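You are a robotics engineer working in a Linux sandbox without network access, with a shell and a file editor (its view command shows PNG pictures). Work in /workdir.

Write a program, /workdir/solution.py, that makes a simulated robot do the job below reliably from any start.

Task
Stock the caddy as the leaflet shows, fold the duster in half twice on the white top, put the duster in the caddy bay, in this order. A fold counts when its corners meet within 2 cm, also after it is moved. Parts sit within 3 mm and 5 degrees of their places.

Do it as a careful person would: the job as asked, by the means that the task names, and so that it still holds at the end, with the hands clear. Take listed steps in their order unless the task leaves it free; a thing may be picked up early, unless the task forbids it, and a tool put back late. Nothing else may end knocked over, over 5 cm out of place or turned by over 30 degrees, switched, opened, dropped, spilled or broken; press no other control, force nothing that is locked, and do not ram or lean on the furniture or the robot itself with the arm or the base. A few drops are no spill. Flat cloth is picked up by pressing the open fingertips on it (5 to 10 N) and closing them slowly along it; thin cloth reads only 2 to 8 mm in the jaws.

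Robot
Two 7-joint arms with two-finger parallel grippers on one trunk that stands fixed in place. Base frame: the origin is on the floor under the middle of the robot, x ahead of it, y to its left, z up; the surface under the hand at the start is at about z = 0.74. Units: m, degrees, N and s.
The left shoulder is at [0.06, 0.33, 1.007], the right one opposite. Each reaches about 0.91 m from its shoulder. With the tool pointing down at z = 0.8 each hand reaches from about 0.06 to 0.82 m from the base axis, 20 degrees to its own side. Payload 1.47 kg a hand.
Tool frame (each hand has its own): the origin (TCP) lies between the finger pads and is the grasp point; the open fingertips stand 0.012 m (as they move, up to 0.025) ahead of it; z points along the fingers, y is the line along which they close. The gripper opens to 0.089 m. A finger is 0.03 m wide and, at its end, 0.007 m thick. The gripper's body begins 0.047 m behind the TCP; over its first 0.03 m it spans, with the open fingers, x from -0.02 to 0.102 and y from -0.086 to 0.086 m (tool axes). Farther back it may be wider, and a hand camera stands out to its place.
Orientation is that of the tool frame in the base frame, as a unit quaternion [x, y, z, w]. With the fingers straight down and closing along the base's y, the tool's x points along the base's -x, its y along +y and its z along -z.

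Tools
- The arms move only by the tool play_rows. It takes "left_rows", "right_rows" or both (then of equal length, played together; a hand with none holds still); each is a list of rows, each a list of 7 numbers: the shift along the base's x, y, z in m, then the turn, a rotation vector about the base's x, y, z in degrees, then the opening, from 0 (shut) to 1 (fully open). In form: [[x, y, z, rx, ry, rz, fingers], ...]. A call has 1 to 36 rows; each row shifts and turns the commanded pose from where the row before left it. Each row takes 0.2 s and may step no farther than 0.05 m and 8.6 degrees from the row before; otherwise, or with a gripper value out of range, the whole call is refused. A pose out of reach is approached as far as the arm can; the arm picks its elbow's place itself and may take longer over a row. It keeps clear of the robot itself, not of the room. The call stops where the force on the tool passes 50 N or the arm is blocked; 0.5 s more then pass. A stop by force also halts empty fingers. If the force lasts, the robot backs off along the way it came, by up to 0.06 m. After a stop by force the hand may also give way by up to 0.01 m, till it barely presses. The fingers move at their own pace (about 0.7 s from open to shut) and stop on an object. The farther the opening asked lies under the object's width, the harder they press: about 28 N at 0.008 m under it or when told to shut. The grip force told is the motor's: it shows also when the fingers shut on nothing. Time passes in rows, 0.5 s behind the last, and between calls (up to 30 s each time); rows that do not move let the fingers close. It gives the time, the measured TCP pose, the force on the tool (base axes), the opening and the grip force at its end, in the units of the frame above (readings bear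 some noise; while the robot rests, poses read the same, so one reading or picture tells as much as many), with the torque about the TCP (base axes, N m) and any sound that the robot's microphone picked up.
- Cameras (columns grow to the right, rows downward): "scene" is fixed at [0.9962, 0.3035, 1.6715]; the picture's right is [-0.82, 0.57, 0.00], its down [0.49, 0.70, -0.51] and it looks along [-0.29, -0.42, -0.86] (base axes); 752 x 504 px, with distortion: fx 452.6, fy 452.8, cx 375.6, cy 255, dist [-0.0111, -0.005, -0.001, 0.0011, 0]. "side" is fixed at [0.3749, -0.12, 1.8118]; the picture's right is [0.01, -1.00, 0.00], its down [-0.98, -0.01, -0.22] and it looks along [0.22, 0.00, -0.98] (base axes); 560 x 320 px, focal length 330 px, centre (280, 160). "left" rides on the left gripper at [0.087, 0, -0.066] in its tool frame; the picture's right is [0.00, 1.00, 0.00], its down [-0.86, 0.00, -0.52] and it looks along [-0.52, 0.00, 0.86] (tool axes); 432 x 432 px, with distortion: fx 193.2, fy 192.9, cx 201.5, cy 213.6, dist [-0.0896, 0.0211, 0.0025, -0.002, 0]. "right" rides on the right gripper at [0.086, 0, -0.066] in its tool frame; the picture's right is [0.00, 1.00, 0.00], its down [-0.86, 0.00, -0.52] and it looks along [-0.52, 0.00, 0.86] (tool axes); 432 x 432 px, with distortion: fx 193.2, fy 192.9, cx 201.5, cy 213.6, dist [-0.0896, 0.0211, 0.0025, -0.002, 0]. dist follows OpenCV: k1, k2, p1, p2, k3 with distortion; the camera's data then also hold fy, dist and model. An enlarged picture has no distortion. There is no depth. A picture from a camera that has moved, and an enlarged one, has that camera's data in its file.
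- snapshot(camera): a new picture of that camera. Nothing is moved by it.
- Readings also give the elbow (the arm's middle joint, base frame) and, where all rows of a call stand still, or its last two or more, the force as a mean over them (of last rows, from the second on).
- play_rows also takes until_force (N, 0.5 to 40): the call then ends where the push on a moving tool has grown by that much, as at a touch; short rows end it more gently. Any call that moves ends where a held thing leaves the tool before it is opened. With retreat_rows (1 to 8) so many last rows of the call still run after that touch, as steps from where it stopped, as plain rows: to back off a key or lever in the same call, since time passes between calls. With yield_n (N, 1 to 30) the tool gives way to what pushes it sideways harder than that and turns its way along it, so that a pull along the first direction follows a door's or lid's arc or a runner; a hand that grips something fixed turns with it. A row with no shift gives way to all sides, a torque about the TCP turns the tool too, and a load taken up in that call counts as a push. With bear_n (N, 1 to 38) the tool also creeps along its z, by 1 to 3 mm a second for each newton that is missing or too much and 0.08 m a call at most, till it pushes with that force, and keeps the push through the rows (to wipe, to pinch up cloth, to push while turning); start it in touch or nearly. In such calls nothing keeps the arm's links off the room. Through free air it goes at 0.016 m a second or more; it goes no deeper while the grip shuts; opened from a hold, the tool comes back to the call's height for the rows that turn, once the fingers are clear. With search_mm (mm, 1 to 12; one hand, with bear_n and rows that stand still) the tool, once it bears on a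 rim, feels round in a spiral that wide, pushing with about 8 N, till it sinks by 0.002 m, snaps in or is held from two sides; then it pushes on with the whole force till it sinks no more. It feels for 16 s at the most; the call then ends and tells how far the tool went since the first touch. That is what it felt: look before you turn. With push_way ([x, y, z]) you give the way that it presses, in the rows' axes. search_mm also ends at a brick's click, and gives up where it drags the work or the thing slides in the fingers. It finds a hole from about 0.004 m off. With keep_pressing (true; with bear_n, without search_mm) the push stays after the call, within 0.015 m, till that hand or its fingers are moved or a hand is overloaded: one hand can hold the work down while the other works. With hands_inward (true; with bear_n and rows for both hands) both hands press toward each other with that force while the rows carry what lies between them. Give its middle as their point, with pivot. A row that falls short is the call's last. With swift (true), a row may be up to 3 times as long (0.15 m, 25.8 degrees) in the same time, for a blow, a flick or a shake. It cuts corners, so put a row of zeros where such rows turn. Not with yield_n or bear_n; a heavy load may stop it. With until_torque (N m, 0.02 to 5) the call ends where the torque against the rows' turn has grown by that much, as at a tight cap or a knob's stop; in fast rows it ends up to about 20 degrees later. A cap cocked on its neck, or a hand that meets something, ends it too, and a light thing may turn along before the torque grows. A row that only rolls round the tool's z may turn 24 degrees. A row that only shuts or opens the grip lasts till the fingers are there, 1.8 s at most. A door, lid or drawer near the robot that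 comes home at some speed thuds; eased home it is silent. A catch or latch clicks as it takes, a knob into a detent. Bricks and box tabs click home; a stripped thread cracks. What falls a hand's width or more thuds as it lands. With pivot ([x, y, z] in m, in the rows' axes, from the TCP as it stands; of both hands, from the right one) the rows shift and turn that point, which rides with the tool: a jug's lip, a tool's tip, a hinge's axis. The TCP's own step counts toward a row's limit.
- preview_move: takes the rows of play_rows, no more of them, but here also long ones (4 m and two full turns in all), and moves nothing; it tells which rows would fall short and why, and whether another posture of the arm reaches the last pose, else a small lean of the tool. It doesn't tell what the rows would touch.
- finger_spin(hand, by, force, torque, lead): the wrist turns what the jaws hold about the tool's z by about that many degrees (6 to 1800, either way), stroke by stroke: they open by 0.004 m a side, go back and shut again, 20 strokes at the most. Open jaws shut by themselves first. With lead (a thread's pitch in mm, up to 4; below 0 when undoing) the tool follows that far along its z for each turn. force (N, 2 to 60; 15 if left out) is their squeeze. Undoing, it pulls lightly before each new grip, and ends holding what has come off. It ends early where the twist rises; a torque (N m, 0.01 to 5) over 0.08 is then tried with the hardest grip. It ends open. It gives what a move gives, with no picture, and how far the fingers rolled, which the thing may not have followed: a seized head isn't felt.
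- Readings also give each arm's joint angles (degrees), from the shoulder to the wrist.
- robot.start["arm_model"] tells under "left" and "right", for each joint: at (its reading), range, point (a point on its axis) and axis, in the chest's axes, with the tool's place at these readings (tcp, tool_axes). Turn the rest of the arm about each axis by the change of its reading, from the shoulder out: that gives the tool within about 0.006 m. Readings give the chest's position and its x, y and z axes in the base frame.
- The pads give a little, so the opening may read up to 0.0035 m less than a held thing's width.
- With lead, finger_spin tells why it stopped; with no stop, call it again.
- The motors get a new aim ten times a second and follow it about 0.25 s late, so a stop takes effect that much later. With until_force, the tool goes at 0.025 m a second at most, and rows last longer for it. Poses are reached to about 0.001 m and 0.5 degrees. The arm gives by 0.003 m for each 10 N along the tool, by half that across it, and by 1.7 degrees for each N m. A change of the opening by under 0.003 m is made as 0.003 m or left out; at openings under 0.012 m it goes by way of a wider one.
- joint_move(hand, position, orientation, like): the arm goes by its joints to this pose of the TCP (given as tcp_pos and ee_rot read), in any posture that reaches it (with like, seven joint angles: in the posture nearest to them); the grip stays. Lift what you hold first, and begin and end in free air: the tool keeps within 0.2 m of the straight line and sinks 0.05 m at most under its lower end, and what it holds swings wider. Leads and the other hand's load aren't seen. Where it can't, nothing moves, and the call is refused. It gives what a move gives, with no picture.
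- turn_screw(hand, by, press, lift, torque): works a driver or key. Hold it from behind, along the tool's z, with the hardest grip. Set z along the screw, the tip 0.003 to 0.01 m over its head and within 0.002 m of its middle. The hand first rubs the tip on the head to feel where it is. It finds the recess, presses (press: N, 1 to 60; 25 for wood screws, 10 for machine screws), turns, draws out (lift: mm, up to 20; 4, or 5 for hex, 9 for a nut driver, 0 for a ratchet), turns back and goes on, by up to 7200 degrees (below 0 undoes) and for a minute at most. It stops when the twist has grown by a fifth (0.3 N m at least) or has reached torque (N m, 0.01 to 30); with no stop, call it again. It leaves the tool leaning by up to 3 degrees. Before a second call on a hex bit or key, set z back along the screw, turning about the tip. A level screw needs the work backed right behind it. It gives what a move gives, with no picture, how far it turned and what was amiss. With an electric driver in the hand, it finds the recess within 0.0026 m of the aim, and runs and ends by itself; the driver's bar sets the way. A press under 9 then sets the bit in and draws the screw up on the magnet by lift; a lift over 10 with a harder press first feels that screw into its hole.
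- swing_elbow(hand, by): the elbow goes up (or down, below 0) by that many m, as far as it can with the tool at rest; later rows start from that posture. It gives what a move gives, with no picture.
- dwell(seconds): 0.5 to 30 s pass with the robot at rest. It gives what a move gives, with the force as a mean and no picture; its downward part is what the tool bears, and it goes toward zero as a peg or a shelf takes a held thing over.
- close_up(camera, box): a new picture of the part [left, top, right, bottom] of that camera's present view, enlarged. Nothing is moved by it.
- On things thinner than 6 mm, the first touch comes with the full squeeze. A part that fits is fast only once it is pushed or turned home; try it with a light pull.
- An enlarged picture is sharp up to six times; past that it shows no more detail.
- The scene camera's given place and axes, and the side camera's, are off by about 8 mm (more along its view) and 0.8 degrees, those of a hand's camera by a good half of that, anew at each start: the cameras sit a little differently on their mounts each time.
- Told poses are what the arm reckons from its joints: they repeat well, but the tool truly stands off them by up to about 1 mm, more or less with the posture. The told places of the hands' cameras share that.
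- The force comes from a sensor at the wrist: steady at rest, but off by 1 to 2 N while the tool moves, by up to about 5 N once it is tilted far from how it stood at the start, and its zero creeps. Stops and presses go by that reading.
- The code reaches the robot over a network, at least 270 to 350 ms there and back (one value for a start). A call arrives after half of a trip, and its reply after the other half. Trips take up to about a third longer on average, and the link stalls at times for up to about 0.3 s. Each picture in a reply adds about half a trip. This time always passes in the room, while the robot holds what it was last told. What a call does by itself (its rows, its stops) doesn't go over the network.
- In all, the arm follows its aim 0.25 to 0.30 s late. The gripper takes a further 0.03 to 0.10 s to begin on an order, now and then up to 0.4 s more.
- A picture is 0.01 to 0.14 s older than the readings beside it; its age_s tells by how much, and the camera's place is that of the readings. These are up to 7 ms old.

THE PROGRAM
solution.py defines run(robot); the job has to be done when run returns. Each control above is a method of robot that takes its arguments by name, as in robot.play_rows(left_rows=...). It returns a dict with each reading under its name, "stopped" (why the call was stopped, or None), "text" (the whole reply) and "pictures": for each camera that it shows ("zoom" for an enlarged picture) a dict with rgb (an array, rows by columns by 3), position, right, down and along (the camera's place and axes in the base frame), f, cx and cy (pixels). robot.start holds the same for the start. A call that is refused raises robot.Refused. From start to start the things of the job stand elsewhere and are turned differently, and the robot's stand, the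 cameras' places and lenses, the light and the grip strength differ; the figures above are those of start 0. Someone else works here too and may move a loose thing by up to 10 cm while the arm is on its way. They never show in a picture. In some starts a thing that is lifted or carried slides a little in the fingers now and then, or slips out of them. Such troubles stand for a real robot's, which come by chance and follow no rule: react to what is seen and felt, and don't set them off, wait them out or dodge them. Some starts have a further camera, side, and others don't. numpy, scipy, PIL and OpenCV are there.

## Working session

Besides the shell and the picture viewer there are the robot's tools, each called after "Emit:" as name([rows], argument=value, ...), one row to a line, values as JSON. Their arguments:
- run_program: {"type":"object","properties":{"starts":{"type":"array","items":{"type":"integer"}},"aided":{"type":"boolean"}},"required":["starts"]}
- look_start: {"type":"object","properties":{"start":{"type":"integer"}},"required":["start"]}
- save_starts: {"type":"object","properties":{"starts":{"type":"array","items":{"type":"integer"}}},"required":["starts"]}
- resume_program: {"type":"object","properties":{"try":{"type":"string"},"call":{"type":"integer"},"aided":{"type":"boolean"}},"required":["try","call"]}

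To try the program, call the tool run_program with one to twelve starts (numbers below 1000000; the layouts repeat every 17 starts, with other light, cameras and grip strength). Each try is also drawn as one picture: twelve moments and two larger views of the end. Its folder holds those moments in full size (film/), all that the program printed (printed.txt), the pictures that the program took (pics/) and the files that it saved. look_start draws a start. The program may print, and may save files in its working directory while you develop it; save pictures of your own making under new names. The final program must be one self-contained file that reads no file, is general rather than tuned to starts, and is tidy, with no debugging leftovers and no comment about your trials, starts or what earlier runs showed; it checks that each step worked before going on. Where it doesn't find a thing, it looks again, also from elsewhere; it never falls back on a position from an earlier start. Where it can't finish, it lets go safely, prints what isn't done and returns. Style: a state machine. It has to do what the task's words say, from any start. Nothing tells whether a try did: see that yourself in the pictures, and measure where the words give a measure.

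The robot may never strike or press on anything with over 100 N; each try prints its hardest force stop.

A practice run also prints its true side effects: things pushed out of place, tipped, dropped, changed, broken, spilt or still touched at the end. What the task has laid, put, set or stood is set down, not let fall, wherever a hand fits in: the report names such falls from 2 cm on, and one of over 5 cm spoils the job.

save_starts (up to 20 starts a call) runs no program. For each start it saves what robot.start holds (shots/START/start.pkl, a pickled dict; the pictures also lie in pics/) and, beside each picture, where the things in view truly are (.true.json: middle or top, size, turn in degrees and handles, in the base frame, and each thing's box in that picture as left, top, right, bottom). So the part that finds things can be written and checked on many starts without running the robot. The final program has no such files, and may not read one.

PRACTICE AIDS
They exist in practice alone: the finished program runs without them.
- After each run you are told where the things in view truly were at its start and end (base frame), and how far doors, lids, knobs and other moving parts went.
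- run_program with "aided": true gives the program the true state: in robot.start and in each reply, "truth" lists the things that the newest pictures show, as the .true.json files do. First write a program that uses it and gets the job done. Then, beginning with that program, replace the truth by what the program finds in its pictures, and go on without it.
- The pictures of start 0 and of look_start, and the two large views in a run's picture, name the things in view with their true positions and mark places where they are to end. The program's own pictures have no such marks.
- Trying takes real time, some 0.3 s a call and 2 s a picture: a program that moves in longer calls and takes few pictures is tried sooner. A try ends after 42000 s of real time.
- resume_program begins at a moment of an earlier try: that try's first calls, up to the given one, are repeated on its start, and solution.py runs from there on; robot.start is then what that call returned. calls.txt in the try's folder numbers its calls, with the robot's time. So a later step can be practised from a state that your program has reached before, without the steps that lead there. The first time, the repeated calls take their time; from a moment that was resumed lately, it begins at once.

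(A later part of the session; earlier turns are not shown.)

Emit:
run_program(starts=[1,3,4,5,6,8])

```text
start 1: the program ran to its end; ended at 347 s after 194 calls; force stops 0; side effects: none; picture: runs/010_start1/film.png
truly, at the start (base frame, m): spare capacitor middle [0.579, -0.215, 0.766], turned -86.0 degrees; spare capacitor middle [0.614, -0.169, 0.766], turned -72.0 degrees; spare capacitor middle [0.562, -0.079, 0.766], turned -84.0 degrees; spare capacitor middle [0.717, 0.067, 0.766], turned -66.0 degrees; spare capacitor middle [0.699, -0.122, 0.766], turned -102.0 degrees; spare bearing middle [0.687, -0.037, 0.745], turned -79.0 degrees; spare bearing middle [0.759, -0.164, 0.745], turned -69.0 degrees; spare bearing middle [0.75, 0.007, 0.745], turned -61.0 degrees; rubber bobbin middle [0.647, 0.057, 0.753], turned -66.0 degrees; rubber bobbin middle [0.703, -0.19, 0.753], turned -94.0 degrees; duster middle [0.671, 0.211, 0.761], its own corners [[0.72, 0.25, 0.741], [0.786, 0.159, 0.742], [0.646, 0.246, 0.792], [0.588, 0.315, 0.744]], 22% lying open; white top top [0.845, -0.065, 0.74], turned -90.0 degrees; caddy bay top [0.649, -0.375, 0.746], turned -90.0 degrees; wooden caddy middle [0.71, -0.375, 0.769], turned -90.0 degrees
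truly, at the end (base frame, m): spare capacitor middle [0.857, -0.326, 0.772], turned -93.0 degrees; spare capacitor middle [0.858, -0.471, 0.772], turned -81.0 degrees; spare capacitor middle [0.857, -0.422, 0.772], turned -95.0 degrees; spare capacitor middle [0.857, -0.278, 0.772], turned -82.0 degrees; spare capacitor middle [0.857, -0.374, 0.772], turned -110.0 degrees; spare bearing middle [0.799, -0.327, 0.773], turned -92.0 degrees; spare bearing middle [0.799, -0.279, 0.773], turned -75.0 degrees; spare bearing middle [0.799, -0.374, 0.773], turned -73.0 degrees; rubber bobbin middle [0.799, -0.471, 0.781], turned -83.0 degrees; rubber bobbin middle [0.799, -0.422, 0.781], turned -102.0 degrees; duster middle [0.671, 0.211, 0.761], its own corners [[0.72, 0.25, 0.741], [0.786, 0.159, 0.742], [0.646, 0.246, 0.792], [0.588, 0.315, 0.744]], 22% lying open; white top top [0.845, -0.065, 0.74], turned -90.0 degrees; caddy bay top [0.65, -0.375, 0.746], turned -90.0 degrees; wooden caddy middle [0.711, -0.375, 0.769], turned -90.0 degrees
seated 10

start 3: the program ran to its end; ended at 499 s after 280 calls; force stops 0; side effects: none; picture: runs/010_start3/film.png
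truly, at the start (base frame, m): spare capacitor middle [0.548, -0.193, 0.766], turned -87.0 degrees; spare capacitor middle [0.653, -0.166, 0.766], turned -114.0 degrees; spare capacitor middle [0.678, 0.064, 0.766], turned -128.0 degrees; spare capacitor middle [0.766, -0.102, 0.766], turned -54.0 degrees; spare capacitor middle [0.764, -0.191, 0.766], turned -120.0 degrees; spare bearing middle [0.706, -0.071, 0.745], turned -85.0 degrees; spare bearing middle [0.596, -0.124, 0.745], turned -72.0 degrees; spare bearing middle [0.54, -0.128, 0.745], turned -92.0 degrees; rubber bobbin middle [0.624, -0.019, 0.753], turned -110.0 degrees; rubber bobbin middle [0.822, -0.156, 0.753], turned -71.0 degrees; duster middle [0.671, 0.211, 0.761], its own corners [[0.72, 0.25, 0.741], [0.786, 0.159, 0.742], [0.646, 0.246, 0.792], [0.588, 0.315, 0.744]], 22% lying open; white top top [0.845, -0.065, 0.74], turned -90.0 degrees; caddy bay top [0.649, -0.375, 0.746], turned -90.0 degrees
truly, at the end (base frame, m): spare capacitor middle [0.855, -0.424, 0.772], turned -92.0 degrees; spare capacitor middle [0.855, -0.471, 0.772], turned -119.0 degrees; spare capacitor middle [0.856, -0.376, 0.772], turned -146.0 degrees; spare capacitor middle [0.857, -0.328, 0.772], turned -63.0 degrees; spare capacitor middle [0.857, -0.279, 0.772], turned -127.0 degrees; spare bearing middle [0.798, -0.327, 0.773], turned -98.0 degrees; spare bearing middle [0.799, -0.28, 0.773], turned -83.0 degrees; spare bearing middle [0.797, -0.375, 0.773], turned -106.0 degrees; rubber bobbin middle [0.797, -0.423, 0.781], turned -130.0 degrees; rubber bobbin middle [0.798, -0.472, 0.781], turned -91.0 degrees; duster middle [0.671, 0.211, 0.761], its own corners [[0.72, 0.25, 0.741], [0.786, 0.159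, 0.742], [0.646, 0.246, 0.792], [0.588, 0.315, 0.744]], 22% lying open; white top top [0.845, -0.065, 0.74], turned -90.0 degrees; caddy bay top [0.649, -0.375, 0.746], turned -90.0 degrees; wooden caddy middle [0.71, -0.375, 0.769], turned -90.0 degrees
seated 10

start 4: the program ran to its end; ended at 363 s after 205 calls; force stops 0; side effects: none; picture: runs/010_start4/film.png
truly, at the start (base frame, m): spare capacitor middle [0.636, -0.142, 0.766], turned -112.0 degrees; spare capacitor middle [0.608, -0.211, 0.766], turned -108.0 degrees; spare capacitor middle [0.57, -0.075, 0.766], turned -87.0 degrees; spare capacitor middle [0.752, -0.113, 0.766], turned -59.0 degrees; spare capacitor middle [0.695, -0.098, 0.766], turned -87.0 degrees; spare bearing middle [0.571, -0.146, 0.745], turned -111.0 degrees; spare bearing middle [0.701, -0.045, 0.745], turned -53.0 degrees; spare bearing middle [0.632, -0.068, 0.745], turned -124.0 degrees; rubber bobbin middle [0.562, 0.015, 0.753], turned -125.0 degrees; rubber bobbin middle [0.689, -0.184, 0.753], turned -107.0 degrees; duster middle [0.671, 0.211, 0.761], its own corners [[0.72, 0.25, 0.741], [0.786, 0.159, 0.742], [0.646, 0.246, 0.792], [0.588, 0.315, 0.744]], 22% lying open; white top top [0.845, -0.065, 0.74], turned -90.0 degrees; caddy bay top [0.649, -0.375, 0.746], turned -90.0 degrees; wooden caddy middle [0.71, -0.375, 0.769], turned -90.0 degrees
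truly, at the end (base frame, m): spare capacitor middle [0.858, -0.327, 0.772], turned -120.0 degrees; spare capacitor middle [0.858, -0.423, 0.772], turned -115.0 degrees; spare capacitor middle [0.858, -0.471, 0.772], turned -99.0 degrees; spare capacitor middle [0.858, -0.375, 0.772], turned -66.0 degrees; spare capacitor middle [0.858, -0.279, 0.772], turned -98.0 degrees; spare bearing middle [0.799, -0.279, 0.773], turned -131.0 degrees; spare bearing middle [0.8, -0.327, 0.773], turned -68.0 degrees; spare bearing middle [0.8, -0.375, 0.773], turned -136.0 degrees; rubber bobbin middle [0.8, -0.471, 0.781], turned -143.0 degrees; rubber bobbin middle [0.799, -0.422, 0.781], turned -114.0 degrees; duster middle [0.671, 0.211, 0.761], its own corners [[0.72, 0.25, 0.741], [0.786, 0.159, 0.742], [0.646, 0.246, 0.792], [0.588, 0.315, 0.744]], 22% lying open; white top top [0.845, -0.065, 0.74], turned -90.0 degrees; caddy bay top [0.65, -0.375, 0.746], turned -90.0 degrees; wooden caddy middle [0.711, -0.375, 0.769], turned -90.0 degrees
seated 10

start 5: the program ran to its end; ended at 333 s after 194 calls; force stops 0; side effects: none; picture: runs/010_start5/film.png
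truly, at the start (base frame, m): spare capacitor middle [0.654, -0.118, 0.766], turned -117.0 degrees; spare capacitor middle [0.648, -0.212, 0.766], turned -85.0 degrees; spare capacitor middle [0.63, -0.054, 0.766], turned -76.0 degrees; spare capacitor middle [0.628, 0.006, 0.766], turned -57.0 degrees; spare capacitor middle [0.737, -0.125, 0.766], turned -104.0 degrees; spare bearing middle [0.551, -0.143, 0.745], turned -98.0 degrees; spare bearing middle [0.732, -0.071, 0.745], turned -122.0 degrees; spare bearing middle [0.752, -0.188, 0.745], turned -77.0 degrees; rubber bobbin middle [0.566, -0.075, 0.753], turned -108.0 degrees; rubber bobbin middle [0.785, -0.1, 0.753], turned -90.0 degrees; duster middle [0.671, 0.211, 0.761], its own corners [[0.72, 0.25, 0.741], [0.786, 0.159, 0.742], [0.646, 0.246, 0.792], [0.588, 0.315, 0.744]], 22% lying open; white top top [0.845, -0.065, 0.74], turned -90.0 degrees; caddy bay top [0.649, -0.375, 0.746], turned -90.0 degrees
truly, at the end (base frame, m): spare capacitor middle [0.857, -0.279, 0.772], turned -127.0 degrees; spare capacitor middle [0.857, -0.375, 0.772], turned -91.0 degrees; spare capacitor middle [0.857, -0.471, 0.772], turned -88.0 degrees; spare capacitor middle [0.857, -0.328, 0.772], turned -74.0 degrees; spare capacitor middle [0.857, -0.423, 0.772], turned -112.0 degrees; spare bearing middle [0.799, -0.279, 0.773], turned -109.0 degrees; spare bearing middle [0.799, -0.328, 0.773], turned -134.0 degrees; spare bearing middle [0.798, -0.375, 0.773], turned -83.0 degrees; rubber bobbin middle [0.798, -0.422, 0.781], turned -122.0 degrees; rubber bobbin middle [0.799, -0.472, 0.781], turned -99.0 degrees; duster middle [0.671, 0.211, 0.761], its own corners [[0.72, 0.25, 0.741], [0.786, 0.159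, 0.742], [0.646, 0.246, 0.792], [0.588, 0.315, 0.744]], 22% lying open; white top top [0.845, -0.065, 0.74], turned -90.0 degrees; caddy bay top [0.65, -0.375, 0.746], turned -90.0 degrees; wooden caddy middle [0.711, -0.375, 0.769], turned -90.0 degrees
seated 10

start 6: the program ran to its end; ended at 585 s after 301 calls; force stops 0; side effects: none; picture: runs/010_start6/film.png
truly, at the start (base frame, m): spare capacitor middle [0.542, -0.207, 0.766], turned -85.0 degrees; spare capacitor middle [0.588, -0.213, 0.766], turned -94.0 degrees; spare capacitor middle [0.668, -0.069, 0.766], turned -91.0 degrees; spare capacitor middle [0.686, 0.042, 0.766], turned -109.0 degrees; spare capacitor middle [0.692, -0.143, 0.766], turned -90.0 degrees; spare bearing middle [0.584, -0.136, 0.745], turned -94.0 degrees; spare bearing middle [0.642, -0.127, 0.745], turned -71.0 degrees; spare bearing middle [0.702, -0.014, 0.745], turned -74.0 degrees; rubber bobbin middle [0.587, -0.027, 0.753], turned -70.0 degrees; rubber bobbin middle [0.656, -0.2, 0.753], turned -76.0 degrees; duster middle [0.671, 0.211, 0.761], its own corners [[0.72, 0.25, 0.741], [0.786, 0.159, 0.742], [0.646, 0.246, 0.792], [0.588, 0.315, 0.744]], 22% lying open; white top top [0.845, -0.065, 0.74], turned -90.0 degrees; caddy bay top [0.649, -0.375, 0.746], turned -90.0 degrees
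truly, at the end (base frame, m): spare capacitor middle [0.857, -0.375, 0.772], turned -94.0 degrees; spare capacitor middle [0.857, -0.471, 0.772], turned 10.0 degrees; spare capacitor middle [0.857, -0.326, 0.772], turned -104.0 degrees; spare capacitor middle [0.856, -0.28, 0.772], turned -124.0 degrees; spare capacitor middle [0.857, -0.423, 0.772], turned -97.0 degrees; spare bearing middle [0.799, -0.278, 0.773], turned -101.0 degrees; spare bearing middle [0.799, -0.327, 0.773], turned -79.0 degrees; spare bearing middle [0.799, -0.374, 0.773], turned -85.0 degrees; rubber bobbin middle [0.799, -0.422, 0.781], turned -81.0 degrees; rubber bobbin middle [0.799, -0.47, 0.781], turned -83.0 degrees; duster middle [0.671, 0.211, 0.761], its own corners [[0.72, 0.25, 0.741], [0.786, 0.159, 0.742], [0.646, 0.246, 0.792], [0.588, 0.315, 0.744]], 22% lying open; white top top [0.845, -0.065, 0.74], turned -90.0 degrees; caddy bay top [0.65, -0.375, 0.746], turned -90.0 degrees; wooden caddy middle [0.71, -0.375, 0.769], turned -90.0 degrees
seated 10

start 8: the program ran to its end; ended at 707 s after 311 calls; force stops 0; side effects: kit bobbin3 on the floor; picture: runs/010_start8/film.png
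truly, at the start (base frame, m): spare capacitor middle [0.588, -0.136, 0.766], turned -88.0 degrees; spare capacitor middle [0.623, -0.209, 0.766], turned -94.0 degrees; spare capacitor middle [0.583, -0.075, 0.766], turned -66.0 degrees; spare capacitor middle [0.655, -0.052, 0.766], turned -114.0 degrees; spare capacitor middle [0.739, -0.106, 0.766], turned -76.0 degrees; spare bearing middle [0.534, -0.13, 0.745], turned -76.0 degrees; spare bearing middle [0.717, -0.041, 0.745], turned -115.0 degrees; spare bearing middle [0.748, 0.026, 0.745], turned -65.0 degrees; rubber bobbin middle [0.541, 0.033, 0.753], turned -64.0 degrees; rubber bobbin middle [0.757, -0.169, 0.753], turned -66.0 degrees; duster middle [0.671, 0.211, 0.761], its own corners [[0.72, 0.25, 0.741], [0.786, 0.159, 0.742], [0.646, 0.246, 0.792], [0.588, 0.315, 0.744]], 22% lying open; white top top [0.845, -0.065, 0.74], turned -90.0 degrees; caddy bay top [0.649, -0.375, 0.746], turned -90.0 degrees
truly, at the end (base frame, m): spare capacitor middle [0.857, -0.279, 0.772], turned -98.0 degrees; spare capacitor middle [0.857, -0.375, 0.772], turned -101.0 degrees; spare capacitor middle [0.857, -0.423, 0.772], turned -76.0 degrees; spare capacitor middle [0.857, -0.472, 0.772], turned -124.0 degrees; spare capacitor middle [0.857, -0.327, 0.772], turned -83.0 degrees; spare bearing middle [0.799, -0.279, 0.773], turned -88.0 degrees; spare bearing middle [0.799, -0.374, 0.773], turned -135.0 degrees; spare bearing middle [0.799, -0.328, 0.773], turned -76.0 degrees; rubber bobbin middle [0.656, -0.102, 0.016], turned -91.0 degrees; rubber bobbin middle [0.799, -0.423, 0.781], turned -75.0 degrees; duster middle [0.671, 0.211, 0.761], its own corners [[0.72, 0.25, 0.741], [0.786, 0.159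, 0.742], [0.646, 0.246, 0.792], [0.588, 0.315, 0.744]], 22% lying open; white top top [0.845, -0.065, 0.74], turned -90.0 degrees; caddy bay top [0.65, -0.375, 0.746], turned -90.0 degrees; wooden caddy middle [0.711, -0.375, 0.769], turned -90.0 degrees
seated 9
```

```bash
cd /workdir/dev; ./lg 010 "TROUBLE|# (right|shift|label|check)|Trace|Error|left the" 150 | grep -v "check.* 1.0$" | cut -c1-170; ./lg 010 "# left" | awk '/==/{print;next} {printf "%.1f ", $2} END{print ""}'
```

```text
== 010_start1
check capacitor -2 [ 0.657 0.355 -0. ] 0.666
check capacitor -1 [0.273 0.574 0. ] 0.687
check capacitor 1 [ 1.346 -0.337 -0. ] 0.729
check capacitor 0 [ 1.204 -0.146 0. ] 0.583
check bobbin -1 [0.156 0.854 0. ] 0.875
check bobbin -2 [ 0.235 0.165 -0. ] 0.916
check capacitor 2 [ 0.697 -0.274 0. ] 0.687
== 010_start3
TROUBLE a bobbin would not go into its place
check capacitor 0 [-0.168 -0.153 0. ] 0.583
check capacitor 2 [0.061 0.214 0. ] 0.625
check bobbin -1 [-0.07 0.785 0. ] 0.895
check bobbin -2 [ 0.405 -0.199 -0. ] 0.979
check capacitor -1 [-0.669 0.032 0. ] 0.645
check capacitor -2 [ 0.144 0.818 -0. ] 0.687
check capacitor 1 [ 0.524 0.157 -0. ] 0.854
== 010_start4
TROUBLE the fingers did not close on the part
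check capacitor 1 [ 0.699 -0.375 -0. ] 0.75
check bobbin -1 [0.385 0.908 0. ] 0.812
check bobbin -2 [ 0.54 -0.080 -0. ] 0.916
check capacitor 0 [ 0.575 -0.440 0. ] 0.604
check capacitor 2 [ 0.948 -0.320 0. ] 0.625
check capacitor -1 [ 0.55 0.506 -0. ] 0.729
check capacitor -2 [ 0.245 0.011 -0. ] 0.729
== 010_start5
check capacitor -1 [ 0.944 0.143 -0. ] 0.562
check capacitor -2 [ 0.418 0.160 -0. ] 0.604
check capacitor 1 [ 0.321 -0.378 -0. ] 0.729
check bobbin -1 [0.146 0.849 0. ] 0.791
check bobbin -2 [ 0.655 -0.736 -0. ] 0.791
check capacitor 0 [ 0.170 0.548 -0. ] 0.666
check capacitor 2 [ 0.029 -0.489 0. ] 0.645
== 010_start6
87 play_ t145.8/115 |r[ 0.814 -0.413 0.864] F[-0.9 0.9 -0.3] g18.7/0 J[-2, 46, -6, 80, 17, 26, -19] ['stopped in row 9 (right hand): the held thing le
TROUBLE something slipped out of the fingers
label -10.672
right [ 0.701 -0.368 0.759 ] [-0.922 0.386 -0. ] None
shift Grip(tcp=array([ 0.701, -0.368, 0.773]), yaw=337.257, lean=0, gap=0.040, width=0.026)
label 10.092
right [ 0.573 -0.599 0.753 ] [0.460 0.887 0. ] Grip(tcp=array([ 0.577 , -0.593, 0.767]), yaw=62.551, lean=0, gap=0.040, width=0.026)
213 play_ t431.2/360 |r[ 0.581 -0.135 0.834] F[-0.8 1.2 -0.3] g23.8/0 J[-6, 19, 23, 128, -65, 10, 65] ['stopped in row 5 (right hand): the held thing 
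TROUBLE something slipped out of the fingers
check capacitor 2 [ 1.024 -0.477 -0. ] 0.770
check bearing 2 [1.269 0.798 0. ] 0.947
check capacitor -1 [ 1.264 0.092 -0. ] 0.625
check capacitor -2 [ 0.738 0.019 -0. ] 0.625
check capacitor 1 [ 2.729 0.622 -0. ] 0.437
check capacitor 0 [1.645 0.895 0. ] 0.666
check bearing 1 [1.456 0.493 0. ] 0.989
check bobbin -1 [0.482 0.633 0. ] 0.729
check bobbin -2 [ 0.688 0.351 -0. ] 0.833
== 010_start8
142 play_ t244.3/211 |r[ 0.714 -0.041 0.835] F[1.4 0.8 0.5] g22.9/0 J[38, 41, -16, 94, 10, 16, 7] ['stopped in row 5 (right hand): the held thing left
TROUBLE something slipped out of the fingers
190 play_ t329.3/279 |r[ 0.615 -0.133 0.838] F[1.4 0.2 0.2] g21.6/0 J[32, 21, -13, 127, -7, 3, 17] ['heard: thud', 'stopped in row 6 (right hand): the
TROUBLE something slipped out of the fingers
== 010_start1
-0.5 -0.5 -0.3 -0.2 20.0 20.1 20.0 20.0 19.3 -1.6 -0.7 -1.1 -0.8 -1.9 -1.6 == 010_start3
-0.3 0.2 -0.4 0.9 20.5 20.7 20.3 19.8 20.1 -1.3 -1.0 -1.2 13.5 13.8 -0.2 26.2 28.0 13.1 13.6 7.2 0.9 26.9 27.1 27.3 26.0 26.2 25.9 25.6 25.8 24.9 24.2 24.4 24.1 22.5 22.7 22.2 -1.9 == 010_start4
0.1 0.5 19.3 -1.8 0.6 20.0 -1.4 14.1 -1.9 -1.4 12.2 -1.2 9.4 -2.2 -1.5 == 010_start5
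-0.8 -0.6 -0.6 -0.3 -0.1 -1.8 -1.8 -2.1 25.7 -2.3 26.0 26.0 25.9 25.7 25.2 -3.2 == 010_start6
-0.3 -0.1 20.8 -0.3 -0.5 0.1 -1.3 -1.1 -0.7 -1.9 -1.9 == 010_start8
-0.6 0.3 20.1 -0.7 -0.3 20.0 -0.5 13.8 -1.1 -1.1 14.4 -0.8 -1.7 
```

```bash
cd /workdir/dev; grep -n -B14 -A12 "TROUBLE" ../runs/010_start8/log.txt | cut -c1-210 | head -120
```

```text
186-  # left -1.075 [0.1098 0.5275] [ 0.  -0.2  0.8] [ 0.05 -0.01  0.05]
187-133 play_ t227.0/199 |r[ 0.7959 -0.3269  0.7973] F[ 1.1  0.1 -0.3] g39.9/0 J[8, 48, -9, 88, 18, 15, -13]  
188-134 play_ t228.4/199 |r[ 0.7956 -0.3262  0.8636] F[ 1.   0.6 -0.6] g39.9/0 J[10, 42, -11, 88, 16, 22, -11]  
189-135 play_ t231.5/201 |r[ 0.6689 -0.0546  0.8562] F[1.  0.8 0.1] g88.8/0 J[42, 32, -18, 108, 7, 13, 10]  
190-136 pic right 
191-  # close look [('bearing', [0.7175, -0.0406, 0.7452], np.False_, 1.0)]
192-  # pick bearing (np.float64(13.761927652287046), 30.0, 0.044, 0.032)
193-137 play_ t235.2/204 |r[ 0.7137 -0.0406  0.8563] F[1.2 0.7 0.3] g44.3/0 J[38, 39, -16, 94, 8, 19, 8]  
194-138 play_ t236.4/205 |r[ 0.7156 -0.0406  0.826 ] F[0.8 0.8 0. ] g44.3/0 J[37, 42, -14, 94, 8, 16, 8]  
195-139 pic right 
196-  # last look [ 0.22   -0.0826 -0.    ] 1.0
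197-140 play_ t240.1/207 |r[ 0.715  -0.0412  0.7691] F[1.1 0.8 0.3] g44.3/0 J[36, 49, -12, 93, 9, 10, 8]  
198-141 play_ t242.4/209 |r[ 0.7146 -0.0414  0.7695] F[0.9 0.6 0.6] g31.5/26 J[36, 49, -13, 93, 9, 10, 8]  
199-142 play_ t244.3/211 |r[ 0.7148 -0.0411  0.8355] F[1.4 0.8 0.5] g22.9/0 J[38, 41, -16, 94, 10, 16, 7]  ['stopped in row 5 (right hand): the held thing left the tool; the commanded pose is now the measured o
200:  # TROUBLE something slipped out of the fingers
201-143 play_ t246.0/211 |r[ 0.7147 -0.0412  0.8354] F[1.1 0.6 0.3] g39.9/0 J[38, 41, -16, 94, 10, 16, 7]  
202-144 play_ t247.0/212 |r[ 0.7145 -0.0418  0.8648] F[1.  0.6 0.4] g39.9/0 J[39, 38, -17, 94, 9, 20, 7]  
203-145 play_ t248.9/213 |r[ 0.6175 -0.1991  0.969 ] F[ 1.3  0.4 -0.6] g88.8/0 J[50, 4, -36, 125, -12, 23, 24]  
204-146 pic right 
205-147 play_ t251.3/215 |r[0.6185 0.0007 0.9699] F[1.  0.5 0.3] g88.8/0 J[61, 21, -30, 102, -11, 35, 43]  
206-148 pic right 
207-149 play_ t253.6/216 |r[ 0.5185 -0.1002  0.9698] F[1.5 0.6 0. ] g88.8/0 J[66, -8, -35, 133, -37, 32, 58]  
208-150 pic right 
209-  # survey (np.float64(0.49400000000000027), np.float64(0.0)) 114 [('bearing', [0.718, -0.04, 0.745], np.False_, 1.0), ('bobbin', [0.541, 0.032, 0.753], np.False_, 1.0), ('bobbin', [0.757, -0.17, 0.753], np
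210-151 play_ t259.6/223 |r[ 0.6679 -0.0526  0.855 ] F[1.2 0.6 0.1] g88.8/0 J[40, 31, -16, 108, 4, 13, 12]  
211-152 pic right 
212-  # close look [('bearing', [0.7176, -0.0394, 0.7452], np.False_, 1.0)]
--
254-180 play_ t310.0/266 |r[ 0.7967 -0.4223  0.8006] F[1.4 0.3 0.3] g39.3/0 J[-8, 49, 2, 86, 11, 16, -17]  
255-181 play_ t311.4/267 |r[ 0.796  -0.4222  0.8647] F[ 1.4  0.4 -0.3] g39.3/0 J[-8, 42, 0, 86, 10, 23, -16]  
256-182 play_ t314.8/269 |r[0.4927 0.0162 0.8541] F[1.5 0.5 0.1] g88.8/0 J[75, 16, -36, 132, -22, 8, 46]  
257-183 pic right 
258-  # close look [('bobbin', [0.5417, 0.0337, 0.7532], np.False_, 1.0), ('bobbin', [0.5417, 0.0334, 0.7555], -43, 0.17)]
259-  # pick bobbin (np.float64(17.057169363653813), 30.0, 0.0426, 0.0306)
260-184 play_ t317.8/271 |r[0.5389 0.0328 0.8544] F[1.5 0.2 0.4] g42.8/0 J[63, 22, -25, 123, -13, 10, 37]  
261-185 play_ t318.9/272 |r[0.5396 0.0323 0.8267] F[1.2 0.8 0.4] g42.8/0 J[62, 26, -25, 123, -13, 6, 38]  
262-186 pic right 
263-  # last look [-0.0055  0.0187  0.    ] 1.0
264-187 play_ t322.4/274 |r[0.5388 0.033  0.7716] F[0.8 0.4 0.2] g42.8/0 J[61, 34, -24, 122, -12, -1, 39]  
265-188 play_ t325.2/276 |r[0.5388 0.0331 0.7724] F[1.  0.4 0.2] g28.8/18 J[62, 34, -25, 122, -12, -1, 40]  
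266-189 play_ t327.2/277 |r[0.5387 0.0332 0.8384] F[0.9 0.6 0.2] g28.8/18 J[64, 25, -26, 123, -13, 8, 38]  
267-190 play_ t329.3/279 |r[ 0.615  -0.1339  0.8388] F[1.4 0.2 0.2] g21.6/0 J[32, 21, -13, 127, -7, 3, 17]  ['heard: thud', 'stopped in row 6 (right hand): the held thing left the tool; the commanded pose is no
268:  # TROUBLE something slipped out of the fingers
269-191 play_ t330.7/279 |r[ 0.6148 -0.1334  0.8388] F[0.9 0.6 0.3] g38.4/0 J[32, 21, -13, 127, -7, 3, 17]  ['heard: thud']
270-192 play_ t331.8/280 |r[ 0.6151 -0.1342  0.8653] F[0.9 0.6 0. ] g38.9/0 J[32, 17, -13, 127, -8, 7, 16]  
271-193 play_ t333.3/281 |r[ 0.6182 -0.2     0.9701] F[ 1.5  0.2 -0.2] g88.8/0 J[34, 3, -20, 125, -15, 24, 26]  
272-194 pic right 
273-195 play_ t335.6/282 |r[ 0.6181 -0.      0.9693] F[ 1.5  0.1 -0.2] g88.8/0 J[46, 19, -13, 102, -21, 36, 49]  
274-196 pic right 
275-197 play_ t337.9/283 |r[ 0.518  -0.1001  0.9698] F[1.6 0.2 0. ] g88.8/0 J[46, -7, -15, 133, -33, 31, 55]  
276-198 pic right 
277-  # survey (np.float64(0.49400000000000027), np.float64(0.0)) 119 [('capacitor', [0.954, -0.324, 0.753], 20, 0.64)]
278-199 play_ t343.9/290 |r[ 0.6187 -0.2006  0.9703] F[ 1.   0.2 -0.2] g88.8/0 J[38, 3, -24, 124, -14, 24, 25]  
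279-200 pic right 
280-201 play_ t346.3/291 |r[ 0.6187 -0.0003  0.9698] F[ 1.5  0.1 -0.4] g88.8/0 J[53, 20, -21, 102, -17, 35, 47]  
```

```bash
cd /workdir/dev; ./lg 010 "# (held|miss|left|pick)" | awk '/^==/{print;next} /^pick/{k=substr($2,1,3);next} /^held/{h=$0;next} /^miss/{m=$0; n=0; next} /^left/{n++; if(n==2) print k,h,"|",m,"|",$0}' | sed -E 's/(\.[0-9]{2})[0-9]+/\1/g' | cut -c1-200; grep -B7 -A3 TROUBLE ../runs/010_start4/log.txt | cut -c1-150
```

```text
== 010_start1
cap held [-0.24 0.17 -0.99] [0.00 0. 1. ] 0.93 | miss [ 0.23 -0.32 -27.80] | left 20.10 [0.13 0.17] [-0.3 -0.9 -0.1] [0.06 0.05 0.04]
cap held [-0.13 -0.06 -0.55] [0. 0. 1.] 0.90 | miss [ -0.38 0.42 -27.94] | left 19.34 [ 0.51 -0.47] [-0.7 -0.5 -0.1] [-0.01 0.05 0. ]
== 010_start3
cap held [-0.48 -0.28 -0.71] [ 0.01 -0.00 0.99] 0.93 | miss [ 0.55 0.91 -27.67] | left 20.67 [0.45 0.51] [-1. 0.4 0.3] [0.03 0.04 0. ]
cap held [-0.21 0.08 -0.71] [ 0.00 -0.00 1. ] 0.93 | miss [ -0.52 0.47 -28.46] | left 20.06 [ 0.27 -0.02] [-0.7 0.4 0.1] [ 0.01 0.07 -0.01]
bea held [-1.28 -0.32 -1.43] [0.03 0. 0.99] 1.02 | miss [ -0.61 -0.16 -25.47] | left 13.77 [-0.11 0.23] [ 0. 0. -0.2] [ 0. 0.01 -0.01]
bob held [-0.98 -0.28 -1.87] [ 0.00 -0. 1. ] 0.94 | miss [ 0.09 0.30 -35.63] | left 28.03 [-0.80 -0.39] [ 0. 0. -0.2] [ 0. -0.01 0. ]
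bob held [-1.77 0.17 -1.68] [ 0.05 -0.00 0.99] 0.97 | miss [ 0.09 0.30 -35.96] | left 7.16 [0.29 0.40] [0.1 0. 0.1] [ 0. 0.02 -0.02]
bob held [-0.58 -0.13 -1.31] [ 0.00 -0. 1. ] 0.96 | miss [ -0.33 1.42 -35.78] | left 27.08 [0.16 0.72] [0.1 0.5 0. ] [-0.05 0.03 -0.02]
bob held [-0.69 0.04 -1.42] [ 0.01 -0.00 0.99] 0.93 | miss [ -0.11 0.97 -35.55] | left 26.15 [-0.21 1.07] [-0.2 -0.1 0.3] [0.02 0. 0.01]
bob held [-0.48 -0.00 -0.89] [ 0.00 -0. 1. ] 0.93 | miss [ -0.37 0.53 -36.06] | left 25.76 [-0.27 1.03] [-0.1 -0.2 0.2] [ 0.03 -0.02 0.01]
bob held [-0.31 0.00 -0.66] [ 0.00 -0. 1. ] 0.90 | miss [ -0.23 0.64 -36.19] | left 24.39 [-0.23 0.94] [ 0.2 -0.1 0.2] [0. 0.05 0.01]
bob held [-0.79 0.09 -1.38] [ 0.00 -0.00 1. ] 1.0 | miss [ -0.10 0.11 -35.21] | left 22.71 [-0.30 0.51] [0.2 0.2 0.1] [-0.05 0.05 -0.01]
== 010_start4
cap held [-0.44 -0.14 -1.61] [-0.00 0. 1. ] 0.96 | miss [ -0.11 -0.16 -28.48] | left -1.81 [ 0.08 -0.26] [-0.5 0.2 0.2] [-0.03 0.02 -0.01]
cap held [-0.56 0.08 -1.12 ] [ 0.00 -0. 1. ] 0.93 | miss [ 0.02 -0.49 -28.07] | left -1.42 [ 0.52 -0.39] [-2.6 1.6 1.3] [ 0. 0.22 -0.04]
bea held [-1.64 -0.27 -1.52] [ 0.04 -0.00 0.99] 1.01 | miss [ 0.19 -0.63 -24.24] | left -1.85 [ 0.59 -0.03 ] [-0.1 0.1 0.7] [-0.01 -0.05 0.01]
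bea held [-0.81 -0.29 -1.28 ] [0.03 0.00 0.99] 1.03 | miss [ 0.34 -0.09 -23.61] | left -1.18 [ 0.04 -0.19] [-0.2 -0.5 0.5] [0.03 0.05 0.03]
bob held [-0.86 -0.47 -1.85] [ 0.00 -0. 1. ] 0.81 | miss [ 0.46 0.22 -36.13] | left -2.16 [ 0.06 -0.17] [-0.1 -0.4 0.4] [ 0.03 -0.04 0.02]
== 010_start5
bob held [-0.92 0.63 -2.44] [ 0.00 -0. 1. ] 0.87 | miss [ -0.48 -0.44 -34.85] | left -2.34 [-0.18 -0.44] [-1.6 0.8 2.7] [-0.02 -0.09 -0.01]
bob held [-0.81 0.64 -2.53] [-0.00 -0. 1. ] 0.93 | miss [ 0.88 1.14 -34.98] | left 25.98 [0.58 0.54] [ 0.5 -0.1 0.4] [0.02 0.09 0.02]
bob held [-0.09 -0.09 -0.42] [-0.00 -0. 1. ] 0.84 | miss [ 0.01 0.35 -35.95] | left 25.15 [ 0.51 -0.14] [-0.9 0.1 -0.1] [0.04 0.01 0.02]
== 010_start6
cap held [ 0.03 -0.48 -0.32] [0.00 0. 1. ] 1.0 | miss [ -0.78 -0.11 -27.78] | left -0.31 [-0.58 -0.31 ] [-4. 0.2 5.8] [-0.02 0.14 0. ]
== 010_start8
cap held [-0.60 0.04 -0.24] [0.01 0. 0.99] 1.0 | miss [ -0.22 -0.32 -27.45 ] | left -0.74 [0.17 0.07] [-0.4 0.2 0.8] [-0.03 -0.01 -0.01]
cap held [ 0.07 0.16 -0.36] [-0.00 0. 1. ] 0.90 | miss [ -0.63 -0.65 -28.24] | left -0.45 [ 0.06 -0.15] [-0.4 0.2 0.8] [ 0.03 -0.02 0.02]
bea held [-0.71 0.11 -1.08] [0.02 0.00 0.99] 1.04 | miss [ -0.04 0.73 -24.10] | left -1.09 [-0.34 0.23] [-3.5 0. 5. ] [ 0.03 0.1 -0.01]
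bea held [-0.61 0.07 -1.03] [0.01 0.00 0.99] 1.03 | miss [ 0.15 0.45 -24.27] | left -0.82 [ 0.05 -0.74] [ 0.3 -0.2 0.6] [0.01 0.04 0. ]
  # pick bearing (np.float64(14.616559176405584), 30.0, 0.044, 0.032)
141 play_ t246.9/211 |r[ 0.6269 -0.0683  0.8546] F[ 0.1 -0.2 -0.1] g43.6/0 J[47, 26, -22, 118, 11, 9, 5]  
142 play_ t248.2/212 |r[ 0.6281 -0.0695  0.8251] F[-0.2 -0.6 -0.7] g43.6/0 J[45, 29, -19, 118, 12, 5, 4]  
143 pic right 
  # last look [ 0.1986  0.0349 -0.    ] 1.0
144 play_ t252.6/215 |r[ 0.6284 -0.0689  0.7683] F[ 0.  -0.6  2.3] g43.6/0 J[40, 37, -13, 117, 14, -1, 3]  
145 play_ t254.9/216 |r[ 0.6285 -0.0688  0.7696] F[-1.4 -0.6  4.5] g24.1/1 J[40, 37, -14, 117, 14, -1, 4]  
  # TROUBLE the fingers did not close on the part
146 play_ t256.9/217 |r[ 0.6282 -0.0689  0.7696] F[ 0.  -0.3 -0.2] g39.6/0 J[40, 37, -14, 117, 14, -1, 4]  
147 play_ t258.6/218 |r[ 0.6277 -0.0696  0.8623] F[-0.4  0.  -0.4] g39.6/0 J[48, 25, -22, 118, 10, 10, 6]  
148 play_ t260.4/219 |r[ 0.6188 -0.2001  0.9694] F[-0.1 -0.1 -0.9] g88.4/0 J[56, 5, -43, 124, -10, 23, 23]  
```

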